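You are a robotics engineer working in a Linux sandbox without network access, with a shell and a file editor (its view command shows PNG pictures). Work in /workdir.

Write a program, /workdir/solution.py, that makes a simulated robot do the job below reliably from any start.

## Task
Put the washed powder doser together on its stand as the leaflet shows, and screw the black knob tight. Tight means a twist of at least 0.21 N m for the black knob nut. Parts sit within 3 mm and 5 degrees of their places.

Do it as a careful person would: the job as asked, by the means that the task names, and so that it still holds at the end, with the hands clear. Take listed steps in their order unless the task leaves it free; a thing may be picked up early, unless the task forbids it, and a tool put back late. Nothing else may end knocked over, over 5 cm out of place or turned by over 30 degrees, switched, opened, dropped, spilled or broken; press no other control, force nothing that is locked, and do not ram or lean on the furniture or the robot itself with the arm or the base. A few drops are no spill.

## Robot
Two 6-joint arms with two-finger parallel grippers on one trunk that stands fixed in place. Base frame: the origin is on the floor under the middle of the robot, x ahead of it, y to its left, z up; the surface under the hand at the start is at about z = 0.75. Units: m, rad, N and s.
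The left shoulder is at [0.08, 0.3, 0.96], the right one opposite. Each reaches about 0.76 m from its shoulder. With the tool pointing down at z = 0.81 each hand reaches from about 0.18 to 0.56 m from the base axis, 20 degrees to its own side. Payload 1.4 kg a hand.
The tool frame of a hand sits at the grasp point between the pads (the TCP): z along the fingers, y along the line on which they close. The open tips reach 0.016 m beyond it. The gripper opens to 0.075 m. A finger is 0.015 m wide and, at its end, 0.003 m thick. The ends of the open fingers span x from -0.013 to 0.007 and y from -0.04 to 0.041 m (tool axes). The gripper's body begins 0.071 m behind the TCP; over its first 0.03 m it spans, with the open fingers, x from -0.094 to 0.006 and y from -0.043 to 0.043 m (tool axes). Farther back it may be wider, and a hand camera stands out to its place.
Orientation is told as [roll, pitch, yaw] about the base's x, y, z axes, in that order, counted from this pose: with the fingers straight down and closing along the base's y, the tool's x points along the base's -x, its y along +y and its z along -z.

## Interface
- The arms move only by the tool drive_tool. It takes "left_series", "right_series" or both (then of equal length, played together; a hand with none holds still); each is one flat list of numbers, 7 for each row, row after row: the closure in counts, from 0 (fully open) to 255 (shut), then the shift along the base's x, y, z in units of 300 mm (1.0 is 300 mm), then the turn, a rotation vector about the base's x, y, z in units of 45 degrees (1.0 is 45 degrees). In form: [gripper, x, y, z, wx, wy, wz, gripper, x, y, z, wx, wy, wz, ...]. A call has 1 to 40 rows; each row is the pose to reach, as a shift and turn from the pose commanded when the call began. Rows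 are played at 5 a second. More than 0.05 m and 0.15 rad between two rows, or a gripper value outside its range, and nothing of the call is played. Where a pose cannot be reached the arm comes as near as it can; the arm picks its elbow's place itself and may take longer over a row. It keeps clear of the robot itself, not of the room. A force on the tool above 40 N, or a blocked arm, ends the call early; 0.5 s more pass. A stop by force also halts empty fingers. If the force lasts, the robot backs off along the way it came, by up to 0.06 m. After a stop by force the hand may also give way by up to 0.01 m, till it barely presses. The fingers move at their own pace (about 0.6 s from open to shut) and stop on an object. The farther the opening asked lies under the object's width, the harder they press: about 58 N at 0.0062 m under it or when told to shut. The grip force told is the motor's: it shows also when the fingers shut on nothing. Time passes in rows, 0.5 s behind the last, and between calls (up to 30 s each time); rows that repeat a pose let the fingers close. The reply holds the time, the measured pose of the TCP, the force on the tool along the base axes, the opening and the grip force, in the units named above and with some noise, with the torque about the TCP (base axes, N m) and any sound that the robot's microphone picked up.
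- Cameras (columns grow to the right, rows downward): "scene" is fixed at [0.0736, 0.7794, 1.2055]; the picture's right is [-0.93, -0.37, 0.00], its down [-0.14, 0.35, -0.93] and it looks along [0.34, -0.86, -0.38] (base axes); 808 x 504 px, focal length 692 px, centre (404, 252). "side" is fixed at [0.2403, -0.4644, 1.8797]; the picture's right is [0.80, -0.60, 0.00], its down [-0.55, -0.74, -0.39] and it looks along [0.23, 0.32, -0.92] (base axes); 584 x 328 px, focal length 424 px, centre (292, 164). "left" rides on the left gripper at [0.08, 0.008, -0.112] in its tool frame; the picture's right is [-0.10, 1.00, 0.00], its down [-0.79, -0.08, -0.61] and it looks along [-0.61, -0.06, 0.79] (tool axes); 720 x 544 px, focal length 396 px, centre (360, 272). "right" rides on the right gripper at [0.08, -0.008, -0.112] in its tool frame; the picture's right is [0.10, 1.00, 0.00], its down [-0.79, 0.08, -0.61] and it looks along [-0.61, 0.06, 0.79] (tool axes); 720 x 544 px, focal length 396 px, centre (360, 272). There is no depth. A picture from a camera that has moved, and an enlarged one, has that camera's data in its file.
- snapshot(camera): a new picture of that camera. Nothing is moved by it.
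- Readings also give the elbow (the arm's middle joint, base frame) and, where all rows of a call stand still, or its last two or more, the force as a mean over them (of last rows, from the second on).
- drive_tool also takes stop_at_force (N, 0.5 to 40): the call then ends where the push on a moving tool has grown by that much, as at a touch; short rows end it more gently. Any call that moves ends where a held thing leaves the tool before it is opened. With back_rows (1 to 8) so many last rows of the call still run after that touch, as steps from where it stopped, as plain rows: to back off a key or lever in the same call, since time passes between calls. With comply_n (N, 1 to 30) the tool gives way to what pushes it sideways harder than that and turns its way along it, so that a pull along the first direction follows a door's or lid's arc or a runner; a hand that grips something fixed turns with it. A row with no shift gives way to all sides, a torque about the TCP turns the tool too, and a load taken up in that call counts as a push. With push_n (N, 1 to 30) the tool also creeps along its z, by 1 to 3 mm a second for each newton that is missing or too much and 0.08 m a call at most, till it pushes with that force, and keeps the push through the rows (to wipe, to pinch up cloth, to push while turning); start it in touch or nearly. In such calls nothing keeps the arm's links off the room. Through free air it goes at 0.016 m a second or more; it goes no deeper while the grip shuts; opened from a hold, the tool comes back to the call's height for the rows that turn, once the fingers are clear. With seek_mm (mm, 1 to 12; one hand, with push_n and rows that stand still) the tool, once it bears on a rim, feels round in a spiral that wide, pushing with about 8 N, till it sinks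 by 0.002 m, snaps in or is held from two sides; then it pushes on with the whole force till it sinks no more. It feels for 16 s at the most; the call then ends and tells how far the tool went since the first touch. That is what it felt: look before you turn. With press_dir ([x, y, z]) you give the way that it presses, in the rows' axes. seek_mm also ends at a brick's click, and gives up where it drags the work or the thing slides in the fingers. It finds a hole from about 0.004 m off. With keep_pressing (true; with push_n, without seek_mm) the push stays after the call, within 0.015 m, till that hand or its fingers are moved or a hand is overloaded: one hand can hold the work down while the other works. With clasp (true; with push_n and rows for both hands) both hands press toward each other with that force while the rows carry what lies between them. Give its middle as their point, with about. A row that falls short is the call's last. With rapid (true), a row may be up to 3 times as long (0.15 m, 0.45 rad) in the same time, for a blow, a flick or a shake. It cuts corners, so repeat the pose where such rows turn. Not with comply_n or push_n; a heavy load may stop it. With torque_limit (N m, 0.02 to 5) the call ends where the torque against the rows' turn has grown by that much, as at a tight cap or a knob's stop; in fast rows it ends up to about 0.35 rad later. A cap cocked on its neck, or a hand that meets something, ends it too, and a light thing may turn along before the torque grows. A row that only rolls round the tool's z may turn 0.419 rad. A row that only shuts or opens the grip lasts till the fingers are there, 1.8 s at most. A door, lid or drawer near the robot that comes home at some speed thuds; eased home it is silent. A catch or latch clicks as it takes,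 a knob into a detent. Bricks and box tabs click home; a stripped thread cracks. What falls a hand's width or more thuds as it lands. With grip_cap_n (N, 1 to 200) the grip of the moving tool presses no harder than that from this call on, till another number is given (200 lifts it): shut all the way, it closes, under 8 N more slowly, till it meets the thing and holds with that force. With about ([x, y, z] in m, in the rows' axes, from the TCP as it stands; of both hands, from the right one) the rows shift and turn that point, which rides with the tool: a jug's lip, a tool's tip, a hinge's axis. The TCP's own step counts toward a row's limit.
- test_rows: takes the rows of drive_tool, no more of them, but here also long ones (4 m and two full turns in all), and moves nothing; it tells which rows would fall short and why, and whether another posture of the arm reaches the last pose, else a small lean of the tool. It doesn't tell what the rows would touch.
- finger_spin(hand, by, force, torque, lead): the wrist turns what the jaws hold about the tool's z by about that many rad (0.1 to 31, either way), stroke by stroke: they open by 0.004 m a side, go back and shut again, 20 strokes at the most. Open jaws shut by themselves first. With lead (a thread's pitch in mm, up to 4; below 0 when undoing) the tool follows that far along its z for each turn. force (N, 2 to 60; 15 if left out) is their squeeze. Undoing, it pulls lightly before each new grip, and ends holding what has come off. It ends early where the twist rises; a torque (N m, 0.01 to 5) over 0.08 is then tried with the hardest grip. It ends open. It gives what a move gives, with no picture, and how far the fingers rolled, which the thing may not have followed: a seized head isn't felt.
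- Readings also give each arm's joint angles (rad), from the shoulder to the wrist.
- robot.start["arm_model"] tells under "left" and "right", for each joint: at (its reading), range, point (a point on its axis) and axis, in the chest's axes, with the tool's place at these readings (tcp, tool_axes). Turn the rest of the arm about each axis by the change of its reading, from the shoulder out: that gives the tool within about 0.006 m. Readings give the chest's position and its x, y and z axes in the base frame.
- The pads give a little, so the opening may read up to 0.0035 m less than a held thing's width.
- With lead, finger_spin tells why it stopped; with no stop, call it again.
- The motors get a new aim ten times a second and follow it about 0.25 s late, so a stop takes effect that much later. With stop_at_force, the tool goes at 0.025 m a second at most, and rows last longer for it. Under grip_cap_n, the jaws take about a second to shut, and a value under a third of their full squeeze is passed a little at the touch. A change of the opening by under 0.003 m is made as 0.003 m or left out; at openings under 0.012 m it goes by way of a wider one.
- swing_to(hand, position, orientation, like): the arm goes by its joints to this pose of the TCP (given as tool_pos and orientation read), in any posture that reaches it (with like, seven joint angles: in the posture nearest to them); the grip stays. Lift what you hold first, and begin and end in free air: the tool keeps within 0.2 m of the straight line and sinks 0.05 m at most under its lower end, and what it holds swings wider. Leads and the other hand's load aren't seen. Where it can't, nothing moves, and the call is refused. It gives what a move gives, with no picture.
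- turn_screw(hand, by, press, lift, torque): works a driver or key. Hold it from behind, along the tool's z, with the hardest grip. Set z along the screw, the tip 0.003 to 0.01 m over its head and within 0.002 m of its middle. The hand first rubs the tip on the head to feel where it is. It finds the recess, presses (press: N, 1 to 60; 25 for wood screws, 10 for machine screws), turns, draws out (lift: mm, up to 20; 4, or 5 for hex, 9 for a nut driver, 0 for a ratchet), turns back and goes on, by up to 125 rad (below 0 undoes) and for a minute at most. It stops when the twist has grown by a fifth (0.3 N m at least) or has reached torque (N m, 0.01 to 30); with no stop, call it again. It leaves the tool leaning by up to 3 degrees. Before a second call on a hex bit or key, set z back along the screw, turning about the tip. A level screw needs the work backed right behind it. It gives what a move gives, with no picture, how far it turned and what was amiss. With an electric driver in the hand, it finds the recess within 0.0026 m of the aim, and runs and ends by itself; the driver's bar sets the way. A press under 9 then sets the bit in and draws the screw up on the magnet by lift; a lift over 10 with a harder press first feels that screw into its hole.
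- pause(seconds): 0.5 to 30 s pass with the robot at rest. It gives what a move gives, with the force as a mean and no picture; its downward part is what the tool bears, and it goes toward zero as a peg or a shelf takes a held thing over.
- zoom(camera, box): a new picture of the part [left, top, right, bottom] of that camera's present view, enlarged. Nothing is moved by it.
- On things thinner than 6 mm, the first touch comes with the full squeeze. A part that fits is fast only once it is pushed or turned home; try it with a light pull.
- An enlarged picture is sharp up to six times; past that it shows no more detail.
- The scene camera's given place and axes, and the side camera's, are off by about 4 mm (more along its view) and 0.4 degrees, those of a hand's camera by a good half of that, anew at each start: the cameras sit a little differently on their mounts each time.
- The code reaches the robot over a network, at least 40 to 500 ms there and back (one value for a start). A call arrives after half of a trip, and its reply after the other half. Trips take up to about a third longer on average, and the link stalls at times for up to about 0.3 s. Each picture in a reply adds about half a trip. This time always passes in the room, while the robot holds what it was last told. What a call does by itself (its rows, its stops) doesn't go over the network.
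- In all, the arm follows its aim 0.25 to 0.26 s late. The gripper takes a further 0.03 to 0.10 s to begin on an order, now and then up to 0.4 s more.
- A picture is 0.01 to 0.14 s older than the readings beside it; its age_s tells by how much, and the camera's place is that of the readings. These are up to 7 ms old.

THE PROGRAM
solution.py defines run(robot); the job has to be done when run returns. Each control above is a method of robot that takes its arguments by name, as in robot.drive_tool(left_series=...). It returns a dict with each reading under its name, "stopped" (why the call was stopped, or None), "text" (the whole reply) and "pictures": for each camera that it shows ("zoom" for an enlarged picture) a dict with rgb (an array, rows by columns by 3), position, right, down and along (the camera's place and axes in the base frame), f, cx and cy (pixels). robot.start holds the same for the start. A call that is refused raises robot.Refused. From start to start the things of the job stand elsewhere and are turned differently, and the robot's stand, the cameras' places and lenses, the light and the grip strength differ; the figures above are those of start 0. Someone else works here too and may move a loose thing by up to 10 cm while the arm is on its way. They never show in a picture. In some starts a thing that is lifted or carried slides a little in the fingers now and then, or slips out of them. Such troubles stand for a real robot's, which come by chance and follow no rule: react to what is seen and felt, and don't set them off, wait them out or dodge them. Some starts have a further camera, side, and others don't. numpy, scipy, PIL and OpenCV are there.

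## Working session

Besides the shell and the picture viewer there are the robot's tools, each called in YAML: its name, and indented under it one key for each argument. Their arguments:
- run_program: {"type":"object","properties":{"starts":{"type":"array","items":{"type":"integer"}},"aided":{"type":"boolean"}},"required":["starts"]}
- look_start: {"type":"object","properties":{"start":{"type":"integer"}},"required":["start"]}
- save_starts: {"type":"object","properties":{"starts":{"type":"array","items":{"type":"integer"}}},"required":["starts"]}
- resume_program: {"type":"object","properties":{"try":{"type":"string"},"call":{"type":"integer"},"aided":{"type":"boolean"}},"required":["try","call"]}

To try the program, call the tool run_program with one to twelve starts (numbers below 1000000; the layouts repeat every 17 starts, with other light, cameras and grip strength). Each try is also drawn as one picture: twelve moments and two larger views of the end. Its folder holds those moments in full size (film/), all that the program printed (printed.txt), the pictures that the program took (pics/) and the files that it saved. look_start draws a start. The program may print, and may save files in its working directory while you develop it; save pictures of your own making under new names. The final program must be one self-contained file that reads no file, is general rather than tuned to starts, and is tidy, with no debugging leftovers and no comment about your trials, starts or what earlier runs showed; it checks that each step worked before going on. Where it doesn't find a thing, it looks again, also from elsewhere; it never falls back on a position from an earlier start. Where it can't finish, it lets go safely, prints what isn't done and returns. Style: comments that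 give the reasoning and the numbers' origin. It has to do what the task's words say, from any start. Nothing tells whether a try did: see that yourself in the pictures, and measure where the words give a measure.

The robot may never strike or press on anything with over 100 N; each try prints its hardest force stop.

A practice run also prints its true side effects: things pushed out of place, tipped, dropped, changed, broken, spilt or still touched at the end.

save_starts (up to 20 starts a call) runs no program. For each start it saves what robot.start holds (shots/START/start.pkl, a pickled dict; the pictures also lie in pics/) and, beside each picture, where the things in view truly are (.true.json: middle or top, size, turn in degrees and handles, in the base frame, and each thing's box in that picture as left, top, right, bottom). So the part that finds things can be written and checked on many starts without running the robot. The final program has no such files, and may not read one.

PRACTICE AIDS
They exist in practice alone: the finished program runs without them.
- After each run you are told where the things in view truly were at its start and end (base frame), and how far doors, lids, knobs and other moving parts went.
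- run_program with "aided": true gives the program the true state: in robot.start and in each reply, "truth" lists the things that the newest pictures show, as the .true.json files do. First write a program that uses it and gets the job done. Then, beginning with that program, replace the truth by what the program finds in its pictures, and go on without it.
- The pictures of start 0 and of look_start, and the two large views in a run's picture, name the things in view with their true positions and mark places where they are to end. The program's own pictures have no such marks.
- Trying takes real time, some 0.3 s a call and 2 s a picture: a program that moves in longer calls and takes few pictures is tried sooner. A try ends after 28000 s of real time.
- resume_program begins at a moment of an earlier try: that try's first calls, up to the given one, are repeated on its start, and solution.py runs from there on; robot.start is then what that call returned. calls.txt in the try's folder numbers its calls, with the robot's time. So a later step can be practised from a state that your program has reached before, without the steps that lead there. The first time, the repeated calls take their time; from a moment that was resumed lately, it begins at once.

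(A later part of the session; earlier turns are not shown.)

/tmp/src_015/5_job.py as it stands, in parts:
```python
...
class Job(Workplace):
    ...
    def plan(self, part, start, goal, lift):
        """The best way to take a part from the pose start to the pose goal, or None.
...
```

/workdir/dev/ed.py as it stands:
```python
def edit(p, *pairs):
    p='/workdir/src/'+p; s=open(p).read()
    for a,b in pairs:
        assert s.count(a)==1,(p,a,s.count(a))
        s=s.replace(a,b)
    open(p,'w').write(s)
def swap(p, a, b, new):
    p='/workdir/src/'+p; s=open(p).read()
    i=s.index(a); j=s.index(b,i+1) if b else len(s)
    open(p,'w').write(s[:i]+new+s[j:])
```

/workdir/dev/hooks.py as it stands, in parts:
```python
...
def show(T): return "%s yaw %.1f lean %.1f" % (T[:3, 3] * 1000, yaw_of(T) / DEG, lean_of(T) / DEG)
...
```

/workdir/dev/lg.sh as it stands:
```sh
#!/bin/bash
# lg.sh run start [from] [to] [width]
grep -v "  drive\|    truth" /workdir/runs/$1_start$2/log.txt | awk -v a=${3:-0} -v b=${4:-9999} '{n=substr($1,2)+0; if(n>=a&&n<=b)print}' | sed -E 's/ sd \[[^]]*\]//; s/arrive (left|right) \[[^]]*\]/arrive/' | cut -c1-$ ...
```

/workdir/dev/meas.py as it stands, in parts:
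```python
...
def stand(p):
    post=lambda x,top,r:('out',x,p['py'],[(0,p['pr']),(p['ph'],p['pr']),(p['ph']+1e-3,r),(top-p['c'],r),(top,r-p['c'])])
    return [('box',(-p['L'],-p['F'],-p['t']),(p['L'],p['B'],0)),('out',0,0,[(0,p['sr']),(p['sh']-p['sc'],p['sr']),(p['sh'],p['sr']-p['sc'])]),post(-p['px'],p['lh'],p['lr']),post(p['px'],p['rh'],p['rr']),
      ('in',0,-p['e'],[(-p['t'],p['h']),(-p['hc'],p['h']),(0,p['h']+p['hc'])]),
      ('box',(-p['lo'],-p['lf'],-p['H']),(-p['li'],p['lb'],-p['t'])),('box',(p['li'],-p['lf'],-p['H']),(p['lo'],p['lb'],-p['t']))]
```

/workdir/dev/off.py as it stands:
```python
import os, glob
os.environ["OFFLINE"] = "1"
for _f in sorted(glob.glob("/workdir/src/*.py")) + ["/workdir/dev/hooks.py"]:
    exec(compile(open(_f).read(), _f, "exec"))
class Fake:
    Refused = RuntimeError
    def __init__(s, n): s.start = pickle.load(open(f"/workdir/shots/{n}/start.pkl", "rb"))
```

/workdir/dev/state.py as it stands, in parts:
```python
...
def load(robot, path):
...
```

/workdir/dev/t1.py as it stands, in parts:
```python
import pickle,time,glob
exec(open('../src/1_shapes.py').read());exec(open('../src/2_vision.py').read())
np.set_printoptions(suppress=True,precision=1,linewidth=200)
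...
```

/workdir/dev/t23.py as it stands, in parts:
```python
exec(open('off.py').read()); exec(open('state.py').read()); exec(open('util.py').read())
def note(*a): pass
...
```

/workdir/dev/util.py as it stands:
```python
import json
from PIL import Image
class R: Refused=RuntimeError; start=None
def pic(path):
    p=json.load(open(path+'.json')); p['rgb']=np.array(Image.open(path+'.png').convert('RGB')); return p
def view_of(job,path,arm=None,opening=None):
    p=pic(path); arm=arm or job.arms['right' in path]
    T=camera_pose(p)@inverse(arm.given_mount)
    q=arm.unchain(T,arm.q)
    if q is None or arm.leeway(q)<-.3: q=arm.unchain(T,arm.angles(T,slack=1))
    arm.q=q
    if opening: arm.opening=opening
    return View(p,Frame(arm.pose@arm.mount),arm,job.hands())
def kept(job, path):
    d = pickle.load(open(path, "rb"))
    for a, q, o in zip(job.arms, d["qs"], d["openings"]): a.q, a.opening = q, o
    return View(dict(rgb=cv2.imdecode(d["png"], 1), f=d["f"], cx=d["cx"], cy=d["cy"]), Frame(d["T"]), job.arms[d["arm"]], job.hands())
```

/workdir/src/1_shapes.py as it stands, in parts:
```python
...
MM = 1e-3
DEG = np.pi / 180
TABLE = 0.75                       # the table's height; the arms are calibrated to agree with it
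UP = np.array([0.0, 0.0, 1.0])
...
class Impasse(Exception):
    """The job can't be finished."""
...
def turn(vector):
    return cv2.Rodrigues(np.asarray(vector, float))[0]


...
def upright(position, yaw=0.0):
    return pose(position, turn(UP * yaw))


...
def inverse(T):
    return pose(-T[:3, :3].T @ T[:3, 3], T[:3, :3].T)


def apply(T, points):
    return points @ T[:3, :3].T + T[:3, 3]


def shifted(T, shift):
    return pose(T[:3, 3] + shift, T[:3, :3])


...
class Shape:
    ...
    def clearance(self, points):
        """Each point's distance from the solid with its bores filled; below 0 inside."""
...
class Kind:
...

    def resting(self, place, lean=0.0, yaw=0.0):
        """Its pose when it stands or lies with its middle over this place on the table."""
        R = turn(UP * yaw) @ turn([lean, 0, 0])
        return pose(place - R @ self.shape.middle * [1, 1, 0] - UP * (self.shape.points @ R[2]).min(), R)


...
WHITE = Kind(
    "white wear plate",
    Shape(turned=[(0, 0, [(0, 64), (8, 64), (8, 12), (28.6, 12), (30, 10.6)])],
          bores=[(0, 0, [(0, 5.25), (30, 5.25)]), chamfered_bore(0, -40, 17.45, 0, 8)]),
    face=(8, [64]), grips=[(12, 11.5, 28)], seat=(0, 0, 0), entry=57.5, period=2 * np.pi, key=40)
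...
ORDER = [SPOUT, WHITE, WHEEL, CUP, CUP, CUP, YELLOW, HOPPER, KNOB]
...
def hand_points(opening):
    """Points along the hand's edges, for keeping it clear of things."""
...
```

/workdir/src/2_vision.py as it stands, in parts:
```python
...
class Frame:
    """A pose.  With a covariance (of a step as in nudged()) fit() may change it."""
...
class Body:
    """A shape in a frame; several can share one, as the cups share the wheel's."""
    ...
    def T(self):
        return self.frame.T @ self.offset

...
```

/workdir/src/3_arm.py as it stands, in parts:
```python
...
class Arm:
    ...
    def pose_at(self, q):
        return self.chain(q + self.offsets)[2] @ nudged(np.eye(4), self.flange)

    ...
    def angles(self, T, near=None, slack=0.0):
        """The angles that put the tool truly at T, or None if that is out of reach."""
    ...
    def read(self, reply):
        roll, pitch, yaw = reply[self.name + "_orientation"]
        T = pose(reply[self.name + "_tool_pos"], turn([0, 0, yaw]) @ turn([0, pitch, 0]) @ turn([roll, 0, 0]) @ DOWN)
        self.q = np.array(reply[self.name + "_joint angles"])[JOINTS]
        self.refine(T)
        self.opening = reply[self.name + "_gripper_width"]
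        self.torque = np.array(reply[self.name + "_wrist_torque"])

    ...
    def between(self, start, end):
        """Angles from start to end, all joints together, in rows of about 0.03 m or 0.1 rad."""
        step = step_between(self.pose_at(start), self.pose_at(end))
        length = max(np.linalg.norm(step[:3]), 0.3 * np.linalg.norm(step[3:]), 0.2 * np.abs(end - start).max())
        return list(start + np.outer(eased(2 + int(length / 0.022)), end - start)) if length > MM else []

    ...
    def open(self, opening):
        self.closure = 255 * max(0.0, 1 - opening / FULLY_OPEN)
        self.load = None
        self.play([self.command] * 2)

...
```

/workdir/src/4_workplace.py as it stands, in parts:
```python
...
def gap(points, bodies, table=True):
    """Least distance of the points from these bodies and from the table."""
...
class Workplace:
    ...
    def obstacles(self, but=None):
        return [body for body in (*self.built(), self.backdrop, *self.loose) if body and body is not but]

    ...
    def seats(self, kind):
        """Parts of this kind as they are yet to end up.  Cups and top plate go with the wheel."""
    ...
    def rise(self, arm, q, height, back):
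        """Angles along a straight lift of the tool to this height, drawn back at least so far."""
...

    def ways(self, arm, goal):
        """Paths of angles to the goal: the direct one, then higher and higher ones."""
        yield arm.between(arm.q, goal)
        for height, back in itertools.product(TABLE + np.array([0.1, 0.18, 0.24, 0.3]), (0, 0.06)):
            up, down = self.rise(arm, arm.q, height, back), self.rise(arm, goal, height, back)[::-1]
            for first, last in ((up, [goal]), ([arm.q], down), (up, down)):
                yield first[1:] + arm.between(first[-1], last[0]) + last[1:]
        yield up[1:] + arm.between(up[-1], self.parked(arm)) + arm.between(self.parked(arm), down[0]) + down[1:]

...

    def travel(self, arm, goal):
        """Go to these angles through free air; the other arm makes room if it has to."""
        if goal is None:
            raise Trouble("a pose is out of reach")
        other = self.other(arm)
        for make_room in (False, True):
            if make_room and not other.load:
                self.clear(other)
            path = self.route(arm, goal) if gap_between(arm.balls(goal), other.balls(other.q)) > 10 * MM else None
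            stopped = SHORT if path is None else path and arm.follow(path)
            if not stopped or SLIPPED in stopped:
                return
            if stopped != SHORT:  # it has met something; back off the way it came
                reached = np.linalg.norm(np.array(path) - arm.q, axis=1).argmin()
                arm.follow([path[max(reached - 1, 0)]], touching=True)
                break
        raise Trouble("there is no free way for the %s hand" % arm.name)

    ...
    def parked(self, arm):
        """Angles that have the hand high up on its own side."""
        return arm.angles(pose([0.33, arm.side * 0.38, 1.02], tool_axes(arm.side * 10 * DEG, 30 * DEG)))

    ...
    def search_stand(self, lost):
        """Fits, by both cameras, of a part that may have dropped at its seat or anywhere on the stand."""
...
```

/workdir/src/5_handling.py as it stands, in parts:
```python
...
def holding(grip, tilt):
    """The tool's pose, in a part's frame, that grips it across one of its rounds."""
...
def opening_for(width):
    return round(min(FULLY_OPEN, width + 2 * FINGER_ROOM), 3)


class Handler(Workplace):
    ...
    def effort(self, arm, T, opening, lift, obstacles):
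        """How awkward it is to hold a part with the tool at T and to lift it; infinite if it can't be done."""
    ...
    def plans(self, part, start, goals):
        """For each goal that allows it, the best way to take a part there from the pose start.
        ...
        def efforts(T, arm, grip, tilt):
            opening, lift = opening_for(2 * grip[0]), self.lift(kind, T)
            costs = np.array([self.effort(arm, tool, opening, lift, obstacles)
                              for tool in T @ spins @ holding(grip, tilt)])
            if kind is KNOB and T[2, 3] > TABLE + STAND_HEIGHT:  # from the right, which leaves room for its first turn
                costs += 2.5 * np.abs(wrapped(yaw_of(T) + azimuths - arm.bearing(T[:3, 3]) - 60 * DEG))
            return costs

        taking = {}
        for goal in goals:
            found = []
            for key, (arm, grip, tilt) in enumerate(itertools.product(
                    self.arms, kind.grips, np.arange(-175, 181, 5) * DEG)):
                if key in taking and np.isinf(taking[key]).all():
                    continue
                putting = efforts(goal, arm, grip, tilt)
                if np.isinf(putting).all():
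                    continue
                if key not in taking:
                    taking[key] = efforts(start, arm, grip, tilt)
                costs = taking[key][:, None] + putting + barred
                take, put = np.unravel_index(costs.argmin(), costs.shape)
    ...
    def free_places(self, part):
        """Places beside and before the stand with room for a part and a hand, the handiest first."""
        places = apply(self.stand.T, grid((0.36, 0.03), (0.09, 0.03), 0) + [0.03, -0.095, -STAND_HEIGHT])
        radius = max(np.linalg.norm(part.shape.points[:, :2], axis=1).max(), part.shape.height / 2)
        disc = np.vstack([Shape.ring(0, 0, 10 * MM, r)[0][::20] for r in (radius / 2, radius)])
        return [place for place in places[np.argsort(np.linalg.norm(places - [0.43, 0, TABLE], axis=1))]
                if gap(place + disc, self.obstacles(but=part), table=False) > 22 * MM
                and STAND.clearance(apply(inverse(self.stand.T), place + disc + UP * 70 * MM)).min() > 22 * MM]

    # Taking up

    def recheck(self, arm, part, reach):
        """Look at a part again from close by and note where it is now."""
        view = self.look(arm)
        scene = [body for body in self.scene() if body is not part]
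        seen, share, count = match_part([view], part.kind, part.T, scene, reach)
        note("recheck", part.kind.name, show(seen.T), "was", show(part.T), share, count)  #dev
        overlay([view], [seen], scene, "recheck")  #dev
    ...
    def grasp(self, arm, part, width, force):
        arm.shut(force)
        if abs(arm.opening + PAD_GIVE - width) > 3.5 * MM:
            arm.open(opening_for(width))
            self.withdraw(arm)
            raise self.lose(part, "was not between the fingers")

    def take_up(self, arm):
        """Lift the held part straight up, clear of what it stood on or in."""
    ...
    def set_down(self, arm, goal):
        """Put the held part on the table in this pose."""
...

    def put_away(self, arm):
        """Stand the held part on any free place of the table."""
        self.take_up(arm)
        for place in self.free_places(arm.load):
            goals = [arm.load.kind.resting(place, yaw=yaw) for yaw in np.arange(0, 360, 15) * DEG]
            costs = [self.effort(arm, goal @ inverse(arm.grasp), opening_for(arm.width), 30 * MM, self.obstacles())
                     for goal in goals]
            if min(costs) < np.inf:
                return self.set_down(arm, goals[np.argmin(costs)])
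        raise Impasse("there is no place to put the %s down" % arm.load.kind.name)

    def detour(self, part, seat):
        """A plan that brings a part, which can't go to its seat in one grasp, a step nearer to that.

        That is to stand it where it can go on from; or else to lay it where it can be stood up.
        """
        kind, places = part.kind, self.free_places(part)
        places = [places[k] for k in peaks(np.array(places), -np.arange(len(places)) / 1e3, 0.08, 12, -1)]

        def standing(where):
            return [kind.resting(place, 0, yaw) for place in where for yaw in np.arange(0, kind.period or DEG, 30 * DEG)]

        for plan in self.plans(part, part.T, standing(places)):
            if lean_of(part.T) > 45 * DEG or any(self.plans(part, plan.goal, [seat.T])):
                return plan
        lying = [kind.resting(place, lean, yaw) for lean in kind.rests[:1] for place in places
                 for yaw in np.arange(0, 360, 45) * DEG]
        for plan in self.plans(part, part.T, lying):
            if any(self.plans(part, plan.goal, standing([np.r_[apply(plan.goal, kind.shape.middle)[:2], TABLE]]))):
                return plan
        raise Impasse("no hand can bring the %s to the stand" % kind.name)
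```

```bash
cd /workdir; for s in 8 14 24 27 28 30 35 40; do echo == $s; grep -h "TROUBLE\|IMPASSE\|FOUND\|wide\|left the tool\|TIGHT \|blocked\|out of reach" runs/024_start$s/log.txt | sed -e 's/lead.*stopped in/ stopped in/' | cut -c1-200; done; dev/lg.sh 024 40 62 96 210 | sed -e 's/lead \[[^]]*\]//' | cut -c1-190
```

```text
== 8
[44 204s] wide 0.28 0.81 [ 526.4 -100.7  844.8] yaw -29.6 lean 16.9
[433 1301s] TIGHT [  0.0   2.5  -2.0   1.5 -14.0  -8.0  -4.0   0.0  -6.0  -7.0  -5.0  -3.0   2.0   8.0  15.0   8.0  18.0  33.0  37.0] 0.07
== 14
[32 187s] TROUBLE the outlet spout is no longer where it was seen
[36 201s] FOUND outlet spout [417.1 144.5 748.7] yaw 0.0 lean 0.4 [417.2 144.5 770.7] 0.78
[467 1605s] TIGHT [ 0.0 -4.0 -1.0  0.5  1.0  0.0 -8.0  0.0 -1.0  0.0 -1.0 -1.0  2.0  0.0 -3.0  0.0 -4.0  0.0 -6.0  1.0 -3.0  1.0  4.0 11.0 18.0 57.0] 0.05
== 24
[178 599s]   drive left 18 t=330 [ 507.7 -111.4  927.9] w=0.0 g=41  stopped in row 8 (left hand): the held thing left the tool; the commanded pose is now the measured one
[181 605s] TROUBLE the measuring cup slipped out of the fingers
[185 619s] FOUND measuring cup [ 430.5 -100.7  750.8] yaw -0.0 lean 0.4 [ 430.5 -100.6  768.4] 0.87
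[222 703s] TROUBLE the measuring cup is no longer where it was seen
[226 712s] FOUND measuring cup [ 451.4 -111.5  765.7] yaw 72.9 lean 90.3 [ 468.2 -116.7  765.6] 0.69
[241 773s] TROUBLE the measuring cup was not between the fingers
[245 784s] FOUND measuring cup [ 486.0 -119.4  765.3] yaw -107.9 lean 89.7 [ 469.2 -114.0  765.4] 0.70
[572 1628s] TIGHT [  0.0   6.0  -2.5   4.0   2.5   0.0  -7.0  -4.0   2.0  -7.0  -4.0  -2.0  -2.0   4.0  -5.0  -1.0  -3.0  -5.0 -10.0  -3.0  -2.0  -1.0 -11.0  -8.0  -6.0   1.0   1.0  11.0  23.0  16.0  
== 27
[404 1356s] TIGHT [ 0.0  2.0 -2.5  0.0 -2.0 -6.0 -3.0 -5.0  2.0 12.0 14.0 23.0 36.0] 0.06
== 28
[415 1305s] TIGHT [ 0.0 -2.0 -3.0 -1.5  2.0 -7.0  5.0 -2.0  1.0  1.0  1.0  3.0  3.0 10.0 12.0 -4.0 20.0 16.0 22.0 39.0] 0.05
== 30
[119 452s] TROUBLE a pose is out of reach
[506 1574s] TIGHT [ 0.0  1.5 -3.0  0.5 -1.0 -1.5 -0.5 -6.5 -0.5 -2.5 -3.5  0.5 -3.5  1.5 -5.5 -5.5 -1.5 -6.5 -1.5  1.5 -0.5 -1.5 -3.5 -2.5 -0.5  0.5  6.5 39.5] 0.06
== 35
[466 1358s] TIGHT [ 0.0  4.0  4.0  0.0 -5.0 -5.0 -2.0 -2.0  1.0  2.0 -2.0 -1.0 -2.0 -4.0  0.0  1.0  2.0  3.0 -1.0 -2.0 -1.0 -1.0  3.0  6.0  7.0 22.0 39.0] 0.05
== 40
[65 261s] TROUBLE the white wear plate is no longer where it was seen
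[79 314s]   drive right 22 t=194 [543.1  15.3 981.9] w=0.0 g=44  stopped in row 10 (right hand): the held thing left the tool; the commanded pose is now the measured one
[82 319s] TROUBLE the white wear plate slipped out of the fingers
[95 364s] TROUBLE there is no free way for the right hand
[96 370s] IMPASSE there is no place to put the white wear plate down
[64 258s] recheck white wear plate [591.2  51.4 747.6] yaw -65.7 lean 1.4 was [611.1  57.5 748.9] yaw -62.5 lean 0.4 0.33 332.51
[65 261s] TROUBLE the white wear plate is no longer where it was seen
[65 261s] CHECKPOINT lost65 call 65
[68 274s] vote white wear plate [581.1  39.6 749.3] yaw -62.8 lean 0.3 76.35
[68 278s] PLAN white wear plate 1.07 right [12.0 11.5 28.0] tilt 40.00 from [581.1  39.6 749.3] yaw -62.8 lean 0.3 to [ 574.0 -160.0  835.0] yaw -97.5 lean 0.0
[72 293s] recheck white wear plate [579.9  42.4 752.5] yaw -62.5 lean 0.5 was [581.1  39.6 749.3] yaw -62.8 lean 0.3 0.93 441.58
[73 296s] arrive [ 0.1  1.8  0.8  4.2 -2.7 -1.6]
[74 296s] recheck white wear plate [580.0  42.2 752.6] yaw -62.6 lean 0.4 was [579.9  42.4 752.5] yaw -62.5 lean 0.5 0.96 591.64
[76 301s] recheck white wear plate [579.6  42.6 752.7] yaw -62.5 lean 0.5 was [580.0  42.2 752.6] yaw -62.6 lean 0.4 0.93 539.83
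[76 301s] grasp miss [-0.6  0.9  0.1]
[82 319s] TROUBLE the white wear plate slipped out of the fingers
[82 320s] CHECKPOINT lost82 call 82
[85 330s] vote white wear plate [537.7  14.7 753.7] yaw -62.7 lean 2.5 69.22
[85 334s] PLAN white wear plate 0.84 right [12.0 11.5 28.0] tilt 30.00 from [537.7  14.7 753.7] yaw -62.7 lean 2.5 to [ 574.0 -160.0  835.0] yaw -97.5 lean 0.0
[89 350s] recheck white wear plate [536.6  17.5 755.9] yaw -62.2 lean 2.9 was [537.7  14.7 753.7] yaw -62.7 lean 2.5 0.91 371.50
[90 352s] arrive [-1.4 -0.9 -0.4 -2.9  0.4  0.4]
[91 353s] recheck white wear plate [537.1  17.2 756.5] yaw -62.3 lean 3.0 was [536.6  17.5 755.9] yaw -62.2 lean 2.9 0.92 474.18
[93 355s] recheck white wear plate [536.9  17.1 756.4] yaw -62.4 lean 3.0 was [537.1  17.2 756.5] yaw -62.3 lean 3.0 0.92 519.57
[93 355s] grasp miss [ 1.3 -0.5  0.6]
[95 364s] TROUBLE there is no free way for the right hand
[96 370s] IMPASSE there is no place to put the white wear plate down
```

View /workdir/runs/024_start40/film.png

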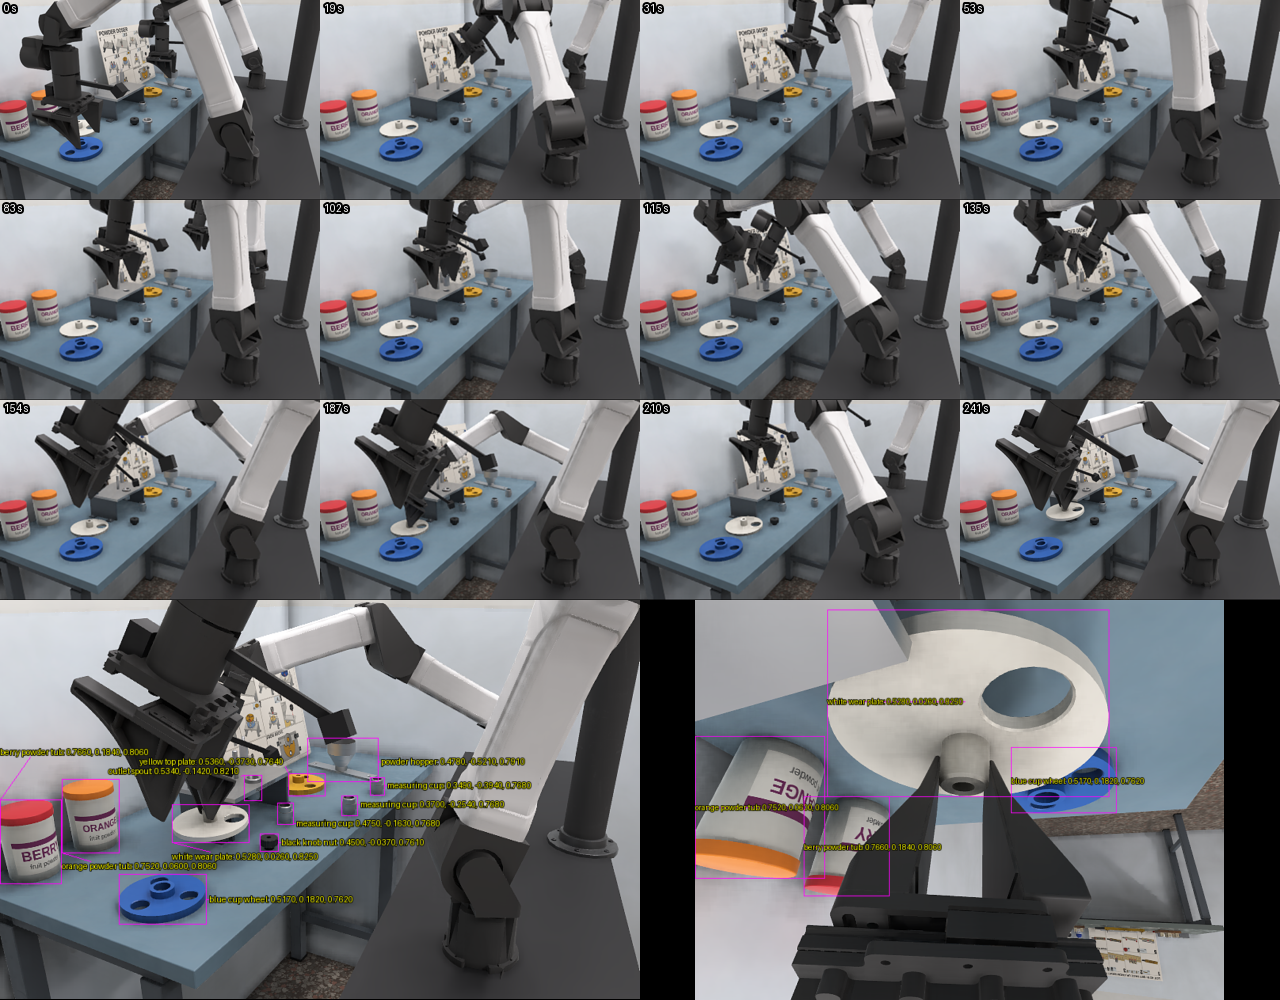

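```bash
cd /workdir; dev/lg.sh 024 30 100 126 210 | cut -c1-170 | grep -v "arrive\|recheck"; echo; dev/lg.sh 024 24 178 262 210 | cut -c1-170 | grep -v "arrive\|candid"; grep "truth" runs/024_start24/log.txt | awk -F'[[ ]' '$2>=176 && $2<=245' | grep -o "^\[[0-9]*\|cup [0-9,-]* y[-0-9]* t[0-9]*" | tr '\n' ' ' | sed -e 's/\[/\n[/g' | uniq -f1 | cut -c1-150
```

```text
[107 419s] measure blue cup wheel [ 0.7 -7.1 33.5] yaw 119.9 lean 0.5 moved [ -5.3  -1.4   0.6 -12.1 -11.6  -5.3] [(0.93, 1255), (0.88, 823), (0.3, 89), (0.82, 459)] [arr
[107 419s] lined up? [  6.7   2.5 -25.5   5.1   7.2   2.2] aside 7.19
[113 437s] measure blue cup wheel [ 1.7 -5.7 30.4] yaw 119.5 lean 0.2 moved [-3.5 -3.8 -1.8 -1.2 -3.8 -9.3] [(0.91, 1285), (0.88, 809), (0.16, 70), (0.79, 445)] [array([-
[113 437s] lined up? [  5.1   3.2 -22.4  -2.7  -1.2   8.3] aside 6.04
[119 452s] measure blue cup wheel [ 0.6 -1.9 31.8] yaw 119.7 lean 1.0 moved [ -1.6  -1.4  -0.1 -11.1 -15.2  -8.2] [(0.89, 1301), (0.9, 791), (0.35, 125), (0.79, 477)] [ar
[119 452s] lined up? [  1.6   1.1 -23.8  15.2   7.5   5.8] aside 2.03
[119 452s] TROUBLE a pose is out of reach
[125 485s] PLAN blue cup wheel 0.59 left [18.0 13.5 23.4] tilt 40.00 from [431.8  35.9 750.0] yaw 45.0 lean 0.0 to [581.3  76.5 843.0] yaw 45.2 lean 0.0

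[181 605s] TROUBLE the measuring cup slipped out of the fingers
[181 605s] CHECKPOINT lost181 call 181
[185 619s] best_fit measuring cup 0.87 [ 430.5 -100.6  768.4] [ 430.5 -100.7  750.8] yaw -0.0 lean 0.4 (np.float64(0.9277370735208393), np.float64(264.69885769361645)) [8
[185 619s] FOUND measuring cup [ 430.5 -100.7  750.8] yaw -0.0 lean 0.4 [ 430.5 -100.6  768.4] 0.87
[185 625s] PLAN measuring cup 1.46 left [13.0 25.0 33.8] tilt 45.00 from [ 430.5 -100.7  750.8] yaw -0.0 lean 0.4 to [630.9  37.1 843.4] yaw -4.7 lean 0.0
[189 635s] recheck measuring cup [428.9 -99.7 751.3] yaw -0.0 lean 0.4 was [ 430.5 -100.7  750.8] yaw -0.0 lean 0.4 0.88 179.09
[191 637s] recheck measuring cup [430.8 -97.7 751.7] yaw -0.0 lean 0.3 was [428.9 -99.7 751.3] yaw -0.0 lean 0.4 0.82 231.67
[193 639s] recheck measuring cup [430.5 -97.9 751.3] yaw -0.0 lean 0.4 was [430.8 -97.7 751.7] yaw -0.0 lean 0.3 0.84 221.17
[193 639s] grasp miss [ 1.1 -3.8  0.6]
[195 641s] recheck measuring cup [430.7 -98.0 751.3] yaw 0.0 lean 0.4 was [430.5 -97.9 751.3] yaw -0.0 lean 0.4 0.81 221.12
[195 641s] grasp miss [ 1.0 -3.4  1.0]
[197 643s] recheck measuring cup [430.8 -97.9 751.4] yaw 0.0 lean 0.4 was [430.7 -98.0 751.3] yaw 0.0 lean 0.4 0.85 220.57
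[197 643s] grasp miss [0.0 1.9 1.6]
[205 662s] measure measuring cup [32.5 21.6 30.1] yaw 70.0 lean 0.3 moved [ 0.6  2.6 -0.3  0.2 -3.4 -0.0] [(0.89, 301), (0.87, 1000), (1.0, 13), (0.75, 315), (0.9, 1004),
[205 662s] lined up? [ -1.0  -2.6 -21.7   2.7   4.4  -3.0] aside 2.77
[208 666s] measure measuring cup [34.8 19.7 27.5] yaw 69.8 lean 0.2 moved [-0.1  0.1  0.0  1.4 -0.5  0.0] [(0.85, 298), (0.85, 992), (1.0, 13), (0.77, 311), (0.91, 991), 
[208 666s] lined up? [  0.2   0.2 -19.1   2.1   3.4   0.4] aside 0.25
[209 672s] lowered 6.10 4.52 floor 0
[210 677s] lowered -3.00 0.33 floor 0
[212 679s] measure measuring cup [34.7 19.5  8.5] yaw 69.9 lean 0.1 moved [ 0.1  0.2 -0.2  0.2  2.9 -0.0] [(0.89, 167), (0.83, 966), (0.69, 39), (0.79, 304), (0.92, 1029)
[212 679s] entered? 0.13 0.31 0.08
[217 685s] measure measuring cup [35.3 19.9  8.5] yaw 69.9 lean 0.2 moved [ 0.6 -0.4 -0.0  0.9 -2.3  0.0] [(0.86, 375), (0.88, 1050), (1.0, 13), (0.76, 272), (0.95, 629),
[217 685s] SEATED measuring cup [ 0.7 -0.0  0.1  0.9 -3.6 19.0] 0.86
[217 685s] CHECKPOINT 5 call 217
[217 691s] PLAN measuring cup 0.21 left [13.0 25.0 33.8] tilt 30.00 from [ 454.2 -107.1  748.8] yaw 0.0 lean 0.3 to [563.7  55.5 843.4] yaw 24.2 lean 0.0
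[221 701s] recheck measuring cup [ 451.6 -106.7  745.5] yaw -0.0 lean 0.3 was [ 454.2 -107.1  748.8] yaw 0.0 lean 0.3 0.32 189.29
[222 703s] TROUBLE the measuring cup is no longer where it was seen
[222 703s] CHECKPOINT lost222 call 222
[226 712s] best_fit measuring cup 0.69 [ 468.2 -116.7  765.6] [ 451.4 -111.5  765.7] yaw 72.9 lean 90.3 (np.float64(0.7792015641839073), np.float64(244.61759314306238)) [
[226 712s] FOUND measuring cup [ 451.4 -111.5  765.7] yaw 72.9 lean 90.3 [ 468.2 -116.7  765.6] 0.69
[226 738s] PLAN measuring cup 1.64 left [13.0 25.0 33.8] tilt 125.00 from [ 451.4 -111.5  765.7] yaw 72.9 lean 90.3 to [432.1   4.8 765.8] yaw 0.0 lean 90.0
[230 760s] recheck measuring cup [ 448.7 -111.0  768.3] yaw 72.7 lean 90.4 was [ 451.4 -111.5  765.7] yaw 72.9 lean 90.3 0.93 271.96
[232 762s] recheck measuring cup [ 450.6 -108.8  768.0] yaw 73.0 lean 90.4 was [ 448.7 -111.0  768.3] yaw 72.7 lean 90.4 0.92 270.90
[234 764s] recheck measuring cup [ 450.5 -108.8  768.5] yaw 72.9 lean 90.4 was [ 450.6 -108.8  768.0] yaw 73.0 lean 90.4 0.92 272.49
[236 766s] recheck measuring cup [ 450.3 -110.6  767.9] yaw 74.7 lean 90.3 was [ 450.5 -108.8  768.5] yaw 72.9 lean 90.4 0.89 267.88
[236 766s] grasp miss [ 2.6 -4.9  0.1]
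[238 768s] recheck measuring cup [ 449.9 -105.8  767.7] yaw 70.8 lean 90.2 was [ 450.3 -110.6  767.9] yaw 74.7 lean 90.3 0.84 265.75
[238 768s] grasp miss [1.5 1.7 0.9]
[241 773s] TROUBLE the measuring cup was not between the fingers
[241 773s] CHECKPOINT lost241 call 241
[245 784s] best_fit measuring cup 0.70 [ 469.2 -114.0  765.4] [ 486.0 -119.4  765.3] yaw -107.9 lean 89.7 (np.float64(0.7995674901379057), np.float64(242.35588847890102))
[245 784s] FOUND measuring cup [ 486.0 -119.4  765.3] yaw -107.9 lean 89.7 [ 469.2 -114.0  765.4] 0.70
[245 796s] PLAN measuring cup 3.84 right [13.0 25.0 33.8] tilt 40.00 from [ 486.0 -119.4  765.3] yaw -107.9 lean 89.7 to [432.1 -12.8 750.0] yaw -150.0 lean 0.0
[248 807s] recheck measuring cup [ 487.3 -115.5  765.1] yaw -108.2 lean 89.6 was [ 486.0 -119.4  765.3] yaw -107.9 lean 89.7 0.90 202.79
[250 809s] recheck measuring cup [ 486.4 -116.0  764.8] yaw -108.5 lean 89.6 was [ 487.3 -115.5  765.1] yaw -108.2 lean 89.6 0.84 203.60
[252 811s] recheck measuring cup [ 486.7 -116.9  765.0] yaw -108.5 lean 89.6 was [ 486.4 -116.0  764.8] yaw -108.5 lean 89.6 0.84 204.44
[254 813s] recheck measuring cup [ 487.8 -116.6  764.7] yaw -108.5 lean 89.2 was [ 486.7 -116.9  765.0] yaw -108.5 lean 89.6 0.90 265.04
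[254 813s] grasp miss [ 1.6  0.5 -1.8]
[261 841s] PLAN measuring cup 0.54 left [13.0 25.0 33.8] tilt 35.00 from [432.1 -12.8 750.0] yaw -150.0 lean 0.0 to [563.7  55.5 843.4] yaw -115.8 lean 0.0

[184 cup 614,91,861 y-88 t0 cup 427,-106,768 y-90 t0 cup 464,-123,766 y-109 t90 
[204 cup 614,91,861 y-88 t0 cup 631,26,883 y-94 t0 cup 464,-123,766 y-109 t90 
[207 cup 614,91,861 y-88 t0 cup 630,23,880 y-95 t0 cup 464,-123,766 y-109 t90 
[211 cup 614,91,861 y-89 t0 cup 629,23,861 y-95 t0 cup 464,-123,766 y-109 t90 
[216 cup 614,91,861 y-89 t0 cup 630,23,861 y-95 t0 cup 464,-123,766 y-109 t90 
[236 cup 614,91,861 y-89 t0 cup 630,23,861 y-95 t0 cup 464,-124,765 y-107 t90 
[238 cup 614,91,861 y-89 t0 cup 630,23,861 y-95 t0 cup 463,-120,765 y-111 t90 
[244 cup 614,91,861 y-89 t0 cup 630,23,861 y-95 t0 cup 465,-121,766 y-110 t90 
```

```bash
cd /workdir && python3 - <<'EOF'
exec(open('dev/ed.py').read())
edit('1_shapes.py',
("""    def resting(self, place, lean=0.0, yaw=0.0):
""","""    def resting(self, place, lean=0.0, yaw=0.0, roll=0.0):
"""),
("R = turn(UP * yaw) @ turn([lean, 0, 0])\n","R = turn(UP * yaw) @ turn([lean, 0, 0]) @ turn(UP * roll)\n"))
swap('4_workplace.py',"    def ways(self","    def travel(",'''    def edge_out(self, arm, q):
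        """Angles along a few short steps from a tight spot to a roomier one."""
        def room(q):
            return -1 if q is None else self.room(arm, q, arm.opening)

        path, steps = [q], 12 * MM * np.array([UP, *map(heading, np.arange(0, 360, 45) * DEG)])
        while len(path) < 5 and room(path[-1]) < 10 * MM:
            q = max((arm.angles(shifted(arm.pose_at(q), step), q, slack=0.045) for step in steps), key=room)
            if room(q) < room(path[-1]) + 2 * MM:
                break
            path.append(q)
        return path

    def ways(self, arm, start, goal):
        """Paths of angles to the goal: the direct one, then higher and higher ones."""
        yield arm.between(start, goal)
        for height, back in itertools.product(TABLE + np.array([0.1, 0.18, 0.24, 0.3]), (0, 0.06)):
            up, down = self.rise(arm, start, height, back), self.rise(arm, goal, height, back)[::-1]
            for first, last in ((up, [goal]), ([start], down), (up, down)):
                yield first[1:] + arm.between(first[-1], last[0]) + last[1:]
        yield up[1:] + arm.between(up[-1], self.parked(arm)) + arm.between(self.parked(arm), down[0]) + down[1:]

    def route(self, arm, goal):
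        """The first of the ways to the goal that keeps 15 mm clear, or else 7 mm; or None."""
        first, last = self.edge_out(arm, arm.q), self.edge_out(arm, goal)[::-1]
        at_ends = min(self.room(arm, q, arm.opening) for q in (first[-1], last[0]))
        for need in (min(15 * MM, at_ends - 2 * MM), min(7 * MM, at_ends - 4 * MM)):
            for path in self.ways(arm, first[-1], last[0]):
                middle = len(path) // 2
                if all(self.room(arm, q, arm.opening) > need for q in path[middle:] + path[:middle]):
                    return first[1:] + path + last[1:]
        return None

''')
edit('5_handling.py',
("""        taking = {}
        for goal in goals:
            found = []
            for key, (arm, grip, tilt) in enumerate(itertools.product(
                    self.arms, kind.grips, np.arange(-175, 181, 5) * DEG)):
""","""        grasps = [(grip, tilt) for grip in kind.grips for tilt in np.arange(-175, 181, 5) * DEG  # that meet no other round
                  if kind.shape.clearance(apply(holding(grip, tilt), hand_points(2 * grip[0]))).min() > -MM]
        taking = {}
        for goal in goals:
            found = []
            for key, (arm, (grip, tilt)) in enumerate(itertools.product(self.arms, grasps)):
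"""))
swap('5_handling.py',"        return [place for place in places[np.argsort","    # Taking up",'''        rooms = np.array([min(gap(place + disc, self.obstacles(but=part), table=False),
                              gap(place + disc + UP * 70 * MM, [self.stand])) for place in places])
        costs = np.linalg.norm(places - [0.43, 0, TABLE], axis=1) + (rooms < 22 * MM)
        return [places[k] for k in np.argsort(costs) if rooms[k] > 9 * MM]

''')
swap('5_handling.py',"    def put_away(","    def detour(",'''    def put_away(self, arm):
        """Stand the held part on any free place of the table, if need be from a lean that it drops back from."""
        part, roll = arm.load, -np.arctan2(arm.grasp[1, 1], arm.grasp[1, 0])
        yaws, opening = np.arange(0, 360, 15) * DEG, opening_for(arm.width)
        self.take_up(arm)
        for lean, place in itertools.product((0, -14 * DEG, 14 * DEG), self.free_places(part)):
            goals = [part.kind.resting(place, lean, yaw, roll) for yaw in yaws]
            costs = [self.effort(arm, goal @ inverse(arm.grasp), opening, 30 * MM, self.obstacles()) for goal in goals]
            if min(costs) < np.inf:
                self.set_down(arm, goals[np.argmin(costs)])
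                part.frame.T = upright(place, yaws[np.argmin(costs)] + roll)
                return
        raise Impasse("there is no place to put the %s down" % part.kind.name)

''')
EOF
cd dev && cat > t24.py <<'EOF'
exec(open('off.py').read()); exec(open('state.py').read()); exec(open('util.py').read())
for kind in dict.fromkeys(ORDER):
    for grip in kind.grips:
        ok=[int(round(t/DEG)) for t in np.arange(-175,181,5)*DEG if kind.shape.clearance(apply(holding(grip,t),hand_points(2*grip[0]))).min()>-MM]
        runs=[list(g) for _,g in itertools.groupby(enumerate(ok),lambda x:x[1]-5*x[0])]
        print(kind.name,grip*1000,[(r[0][1],r[-1][1]) for r in runs])
job=load(R(),'/workdir/runs/024_start40/state_lost82.pkl')
part=Body(WHITE.shape,Frame(upright([.5369,.0171,.756],-62.4*DEG)),kind=WHITE)
job.arms[0].q=job.parked(job.arms[0])
t=time.time(); plan=next(job.plans(part,part.T,[job.seats(WHITE)[0].T])); arm=plan.arm; print(time.time()-t,arm.name)
arm.q=arm.angles(shifted(part.T@plan.hold,UP*.035)); arm.load,arm.grasp,arm.opening,arm.width=part,inverse(plan.hold),.023,.023
goal=arm.angles(shifted(plan.goal@plan.hold,UP*.08),slack=.03)
p=job.route(arm,goal); print(np.array([job.room(arm,q,.023) for q in [arm.q]+p])*1000)
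job.take_up=lambda a:None; job.set_down=lambda a,g:print(show(g))
job.put_away(arm); print(show(part.T))
EOF
python3 t24.py
```

```text
outlet spout [17.0 34.5 43.0] [(-175, 180)]
white wear plate [12.0 11.5 28.0] [(-50, 95)]
blue cup wheel [18.0 13.5 23.4] [(-50, 70), (85, 90)]
measuring cup [16.0 13.5 23.6] [(-175, 180)]
measuring cup [13.0 25.0 33.8] [(-70, 70)]
yellow top plate [14.0 14.5 28.0] [(-50, 90)]
powder hopper [36.0 50.0 82.0] [(-165, -160), (-140, -140), (-90, 120)]
black knob nut [16.0  6.0 21.0] [(-175, 180)]
black knob nut [16.0  9.0 21.0] [(-175, 180)]
4.052654027938843 right
[ 4.8 16.7 16.0 14.1 11.5 22.8 30.0 30.0 30.0 30.0 30.0 30.0 22.2 14.9 16.6 18.5 23.8 22.2 22.6]
[413.9  42.5 750.0] yaw -81.0 lean 0.0
[413.9  42.5 750.0] yaw -81.0 lean 0.0
```

```bash
cd /workdir; cat dev/t19.py; for s in 1 6 22; do echo == $s; grep -h "INJECTED\|FOUND\|IMPASSE\|CHECKPOINT lost" runs/022_start$s/log.txt | cut -c1-130 | head -14; done
```

```text
exec(open('off.py').read()); exec(open('state.py').read()); exec(open('util.py').read())
d='../runs/019_start12/'
job=load(R(),d+'state_lost190.pkl'); fs=sorted(glob.glob(d+'view_19*')); print(fs)
v=kept(job,fs[0]); job.look=lambda *a: kept(job,fs[1])
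t=time.time(); b=bare_table(v,job.obstacles()); print(time.time()-t)
cv2.imwrite('/tmp/a.jpg',np.hstack([v.rgb[...,::-1],np.repeat(np.clip(np.linalg.norm(b.crests,axis=2,keepdims=True)*255,0,255),3,2).astype(np.uint8)])[::-1,::-1])
for f in job.search_table(CUP,v): print(f[0],time.time()-t)
== 1
[41 151s] INJECTED DROP black knob nut False [ 566.2 -195.2  750.0]
[44 156s] CHECKPOINT lost44 call 44
[48 168s] FOUND black knob nut [ 552.7 -194.8  757.9] yaw -98.1 lean 45.4 [ 544.9 -194.2  765.6] 0.67
[78 268s] INJECTED DROP measuring cup False [ 526.5 -307.4  750.0]
[81 273s] CHECKPOINT lost81 call 81
[85 286s] FOUND measuring cup [ 487.8 -239.6  764.7] yaw -102.3 lean 89.8 [ 470.6 -235.9  764.8] 0.69
[116 413s] INJECTED DROP outlet spout True [557.9  97.3 835.0]
[119 419s] CHECKPOINT lost119 call 119
[131 471s] FOUND outlet spout [517.3  61.6 794.4] yaw 135.2 lean 178.8 [517.7  61.4 772.4] 0.77
[131 526s] IMPASSE no hand can bring the outlet spout to the stand
[151 612s] INJECTED DROP powder hopper False [ 534.6 -339.4  750.0]
[154 619s] CHECKPOINT lost154 call 154
[157 633s] FOUND powder hopper [ 534.8 -339.7  750.8] yaw 108.3 lean 0.8 [ 535.2 -339.3  791.8] 0.69
[171 693s] INJECTED DROP measuring cup True [559.1  93.7 835.0]
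== 6
[41 176s] INJECTED DROP black knob nut True [ 540.6 -171.1  835.0]
[44 182s] CHECKPOINT lost44 call 44
[118 504s] IMPASSE the black knob nut was not found
[132 566s] INJECTED DROP measuring cup False [ 446.8 -107.1  750.0]
[135 573s] CHECKPOINT lost135 call 135
[139 584s] FOUND measuring cup [ 392.6 -105.0  767.6] yaw 82.5 lean 90.5 [ 410.0 -107.3  767.4] 0.69
[215 833s] INJECTED DROP outlet spout False [455.5 -41.7 750.0]
[218 836s] CHECKPOINT lost218 call 218
[222 845s] FOUND outlet spout [453.4 -42.3 763.2] yaw -47.4 lean 81.4 [437.5 -57.1 766.5] 0.70
[287 979s] INJECTED DROP powder hopper False [ 357.8 -528.1  750.0]
[290 983s] CHECKPOINT lost290 call 290
[293 991s] FOUND powder hopper [ 357.3 -530.6  752.5] yaw -94.4 lean 1.3 [ 358.0 -529.9  793.5] 0.72
[338 1085s] INJECTED DROP measuring cup True [ 549.9 -130.9  835.0]
[341 1088s] CHECKPOINT lost341 call 341
== 22
[41 165s] INJECTED DROP black knob nut True [606.1 -39.9 835.0]
[44 170s] CHECKPOINT lost44 call 44
[102 413s] FOUND black knob nut [411.5 393.4 761.9] yaw -177.2 lean 89.7 [410.9 404.4 762.0] 0.58
[106 449s] CHECKPOINT lost106 call 106
[114 486s] FOUND black knob nut [425.3 394.3 762.9] yaw -177.6 lean 89.7 [424.9 405.3 762.9] 0.57
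[118 527s] CHECKPOINT lost118 call 118
[126 556s] FOUND black knob nut [433.4 395.2 762.9] yaw -177.5 lean 89.8 [432.9 406.2 763.0] 0.56
[130 584s] CHECKPOINT lost130 call 130
[138 614s] FOUND black knob nut [413.8 393.2 761.5] yaw -177.4 lean 89.7 [413.3 404.2 761.6] 0.57
[142 644s] CHECKPOINT lost142 call 142
[150 671s] FOUND black knob nut [415.2 394.0 762.2] yaw -177.7 lean 89.6 [414.7 405.0 762.3] 0.57
[154 704s] CHECKPOINT lost154 call 154
[162 734s] FOUND black knob nut [424.8 394.2 766.1] yaw -177.7 lean 89.6 [424.4 405.2 766.2] 0.56
[180 791s] INJECTED DROP measuring cup True [570.9 -13.6 835.0]
```

```bash
cd /workdir/dev; cat > t25.py <<'EOF'
exec(open('off.py').read()); exec(open('state.py').read()); exec(open('util.py').read())
import re,sys
os.chdir('/tmp')
ims=[]
for run,call in (('022_start6',44),('022_start22',44),('022_start1',174),('022_start6',341)):
    d='/workdir/runs/'+run+'/'
    job=load(R(),d+'state_lost%d.pkl'%call)
    fs=[f for f in sorted(glob.glob(d+'view_*')) if int(f[-7:-4])>call][:2]; print(fs)
    it=iter(fs); job.look=lambda *a: kept(job,next(it)); job.face=lambda *a: True
    short={'black knob nut':'nut','measuring cup':'cup'}[job.lost.kind.name]
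    for l in open(d+'log.txt'):
        if 'truth' in l and int(l[1:].split()[0])>call+3:
            for m in re.finditer(short+r' ([-\d]+),([-\d]+),([-\d]+) y([-\d]+) t(\d+)',l): print('   truth',m[0],apply(inverse(job.stand.T),np.array([int(m[k]) for k in (1,2,3)])/1000)*1000)
            break
    t=time.time()
    for f in job.search_stand(job.lost): print(f[0],time.time()-t)
    ims.append(cv2.resize(cv2.imread('/tmp/ov_%03d_adopt.jpg'%call),None,fx=.42,fy=.42))
cv2.imwrite('/tmp/a.jpg',np.vstack([np.hstack([i[:,:880] for i in ims[k:k+2]]) for k in (0,2)]))
EOF
python3 t25.py | cut -c1-220
```

```text
['/workdir/runs/022_start6/view_046.pkl', '/workdir/runs/022_start6/view_050.pkl']
   truth nut 631,-156,851 y-163 t90 [-11.7  56.0  16.0]
[44 1s] best_fit black knob nut 0.11 [ 613.9 -246.3  896.6] [ 613.1 -257.2  896.2] yaw 175.6 lean 87.7 (np.float64(0.2573380398044399), np.float64(186.15505639452635)) [ 0.0  0.0  0.0  0.0  0.0 10.8  0.0  0.0  0.0  0.0 1
0.10759638983105856 1.0076727867126465
[44 3s] best_fit black knob nut 0.51 [ 630.5 -171.3  851.3] [ 627.7 -160.7  851.3] yaw 15.0 lean 90.2 (np.float64(0.3887127331365264), np.float64(233.036542003999)) [27.5 29.9 30.0 28.7 50.8 22.4 21.5 20.7 26.1 22.8 43.4
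0.5081579079581994 3.412277936935425
['/workdir/runs/022_start22/view_046.pkl', '/workdir/runs/022_start22/view_050.pkl']
   truth nut 613,-37,849 y-169 t46 [31.9  5.0 14.0]
[44 4s] best_fit black knob nut 0.00 [667.7 -85.8 909.3] [665.4 -84.0 898.7] yaw -1.8 lean 15.6 (np.float64(0.16264346637034496), np.float64(240.87359526452445)) [0.0 0.0 0.0 0.0 0.0 0.0 0.0 0.0 0.0 0.0 0.0 0.0]
0.0 0.8957154750823975
[44 7s] best_fit black knob nut 0.26 [612.4 -59.1 841.9] [615.4 -57.6 831.4] yaw -4.8 lean 17.8 (np.float64(0.38317166619089493), np.float64(297.4808231419246)) [25.7 24.5 20.3 19.3 20.2 22.8 16.7 17.7 23.7 21.0 25.5 26.
0.26031312225871006 3.403334379196167
['/workdir/runs/022_start1/view_177.pkl', '/workdir/runs/022_start1/view_180.pkl']
   truth cup 497,-49,768 y-50 t0 [  69.3 -131.2  -67.0]
   truth cup 464,-157,768 y-103 t0 [ 165.9 -189.7  -67.0]
   truth cup 532,106,851 y54 t90 [-72.4 -59.2  16.0]Traceback (most recent call last):
  File "/workdir/dev/t25.py", line 16, in <module>
    for f in job.search_stand(job.lost): print(f[0],time.time()-t)
             ~~~~~~~~~~~~~~~~^^^^^^^^^^
  File "/workdir/src/4_workplace.py", line 390, in search_stand
    over_seat = np.vstack([seat.middle + over_seat for seat in self.seats(kind)])
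                                                               ~~~~~~~~~~^^^^^^
  File "/workdir/src/4_workplace.py", line 65, in seats
    seats = [Body(kind.shape, wheel.frame, pose(np.r_[hole, 0] * MM + kind.seat - WHEEL.seat), kind)
                              ^^^^^^^^^^^
AttributeError: 'NoneType' object has no attribute 'frame'
```

View /tmp/a.jpg

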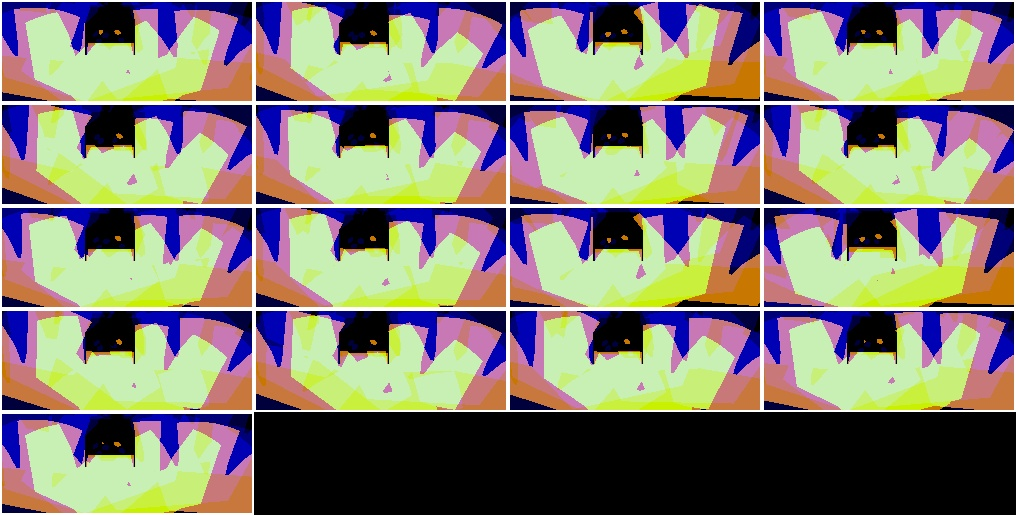

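```bash
cd /workdir/dev; sed -i 's/^    t=time.time()$/    t=time.time(); seats=job.seats; job.seats=lambda k,seats=seats: seats(SPOUT if k is CUP else k); CALLS[0]=len(ims)/; s/%call),None/%len(ims)),None/' t25.py; python3 t25.py | grep -v "^\['" | cut -c1-170 | tail -12
```

```text
   truth cup 532,106,851 y54 t90 [-72.4 -59.2  16.0]
[2 7s] best_fit measuring cup 0.21 [569.4  39.4 820.7] [572.9  38.2 803.4] yaw 133.5 lean 12.0 (np.float64(0.47269138021097173), np.float64(262.857530668654)) [17.3 20.7 
0.2146984037805776 0.7983112335205078
[2 10s] best_fit measuring cup 0.17 [530.1 107.3 848.4] [530.4 108.1 830.8] yaw 134.2 lean 3.0 (np.float64(0.24491542300937247), np.float64(357.0431455112204)) [14.6 14.9
0.17151941616806207 3.0371925830841064
   truth cup 512,-143,851 y-54 t90 [ -9.0 -63.7  16.0]
   truth cup 370,-254,768 y-59 t0 [ 119.7 -189.9  -67.0]
   truth cup 431,38,768 y-95 t180 [-177.8 -167.7  -67.0]
[3 11s] best_fit measuring cup 0.20 [ 519.4 -151.8  841.5] [ 533.7 -141.5  841.7] yaw -54.5 lean 90.9 (np.float64(0.31220055741917196), np.float64(436.8263808111767)) [17
0.20301312255859374 0.9237751960754395
[3 13s] best_fit measuring cup 0.57 [ 512.8 -156.1  851.3] [ 498.3 -166.1  851.5] yaw 124.8 lean 90.6 (np.float64(0.9104359491961259), np.float64(442.8784651248052)) [34.
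0.5744273606315932 3.3627545833587646
```

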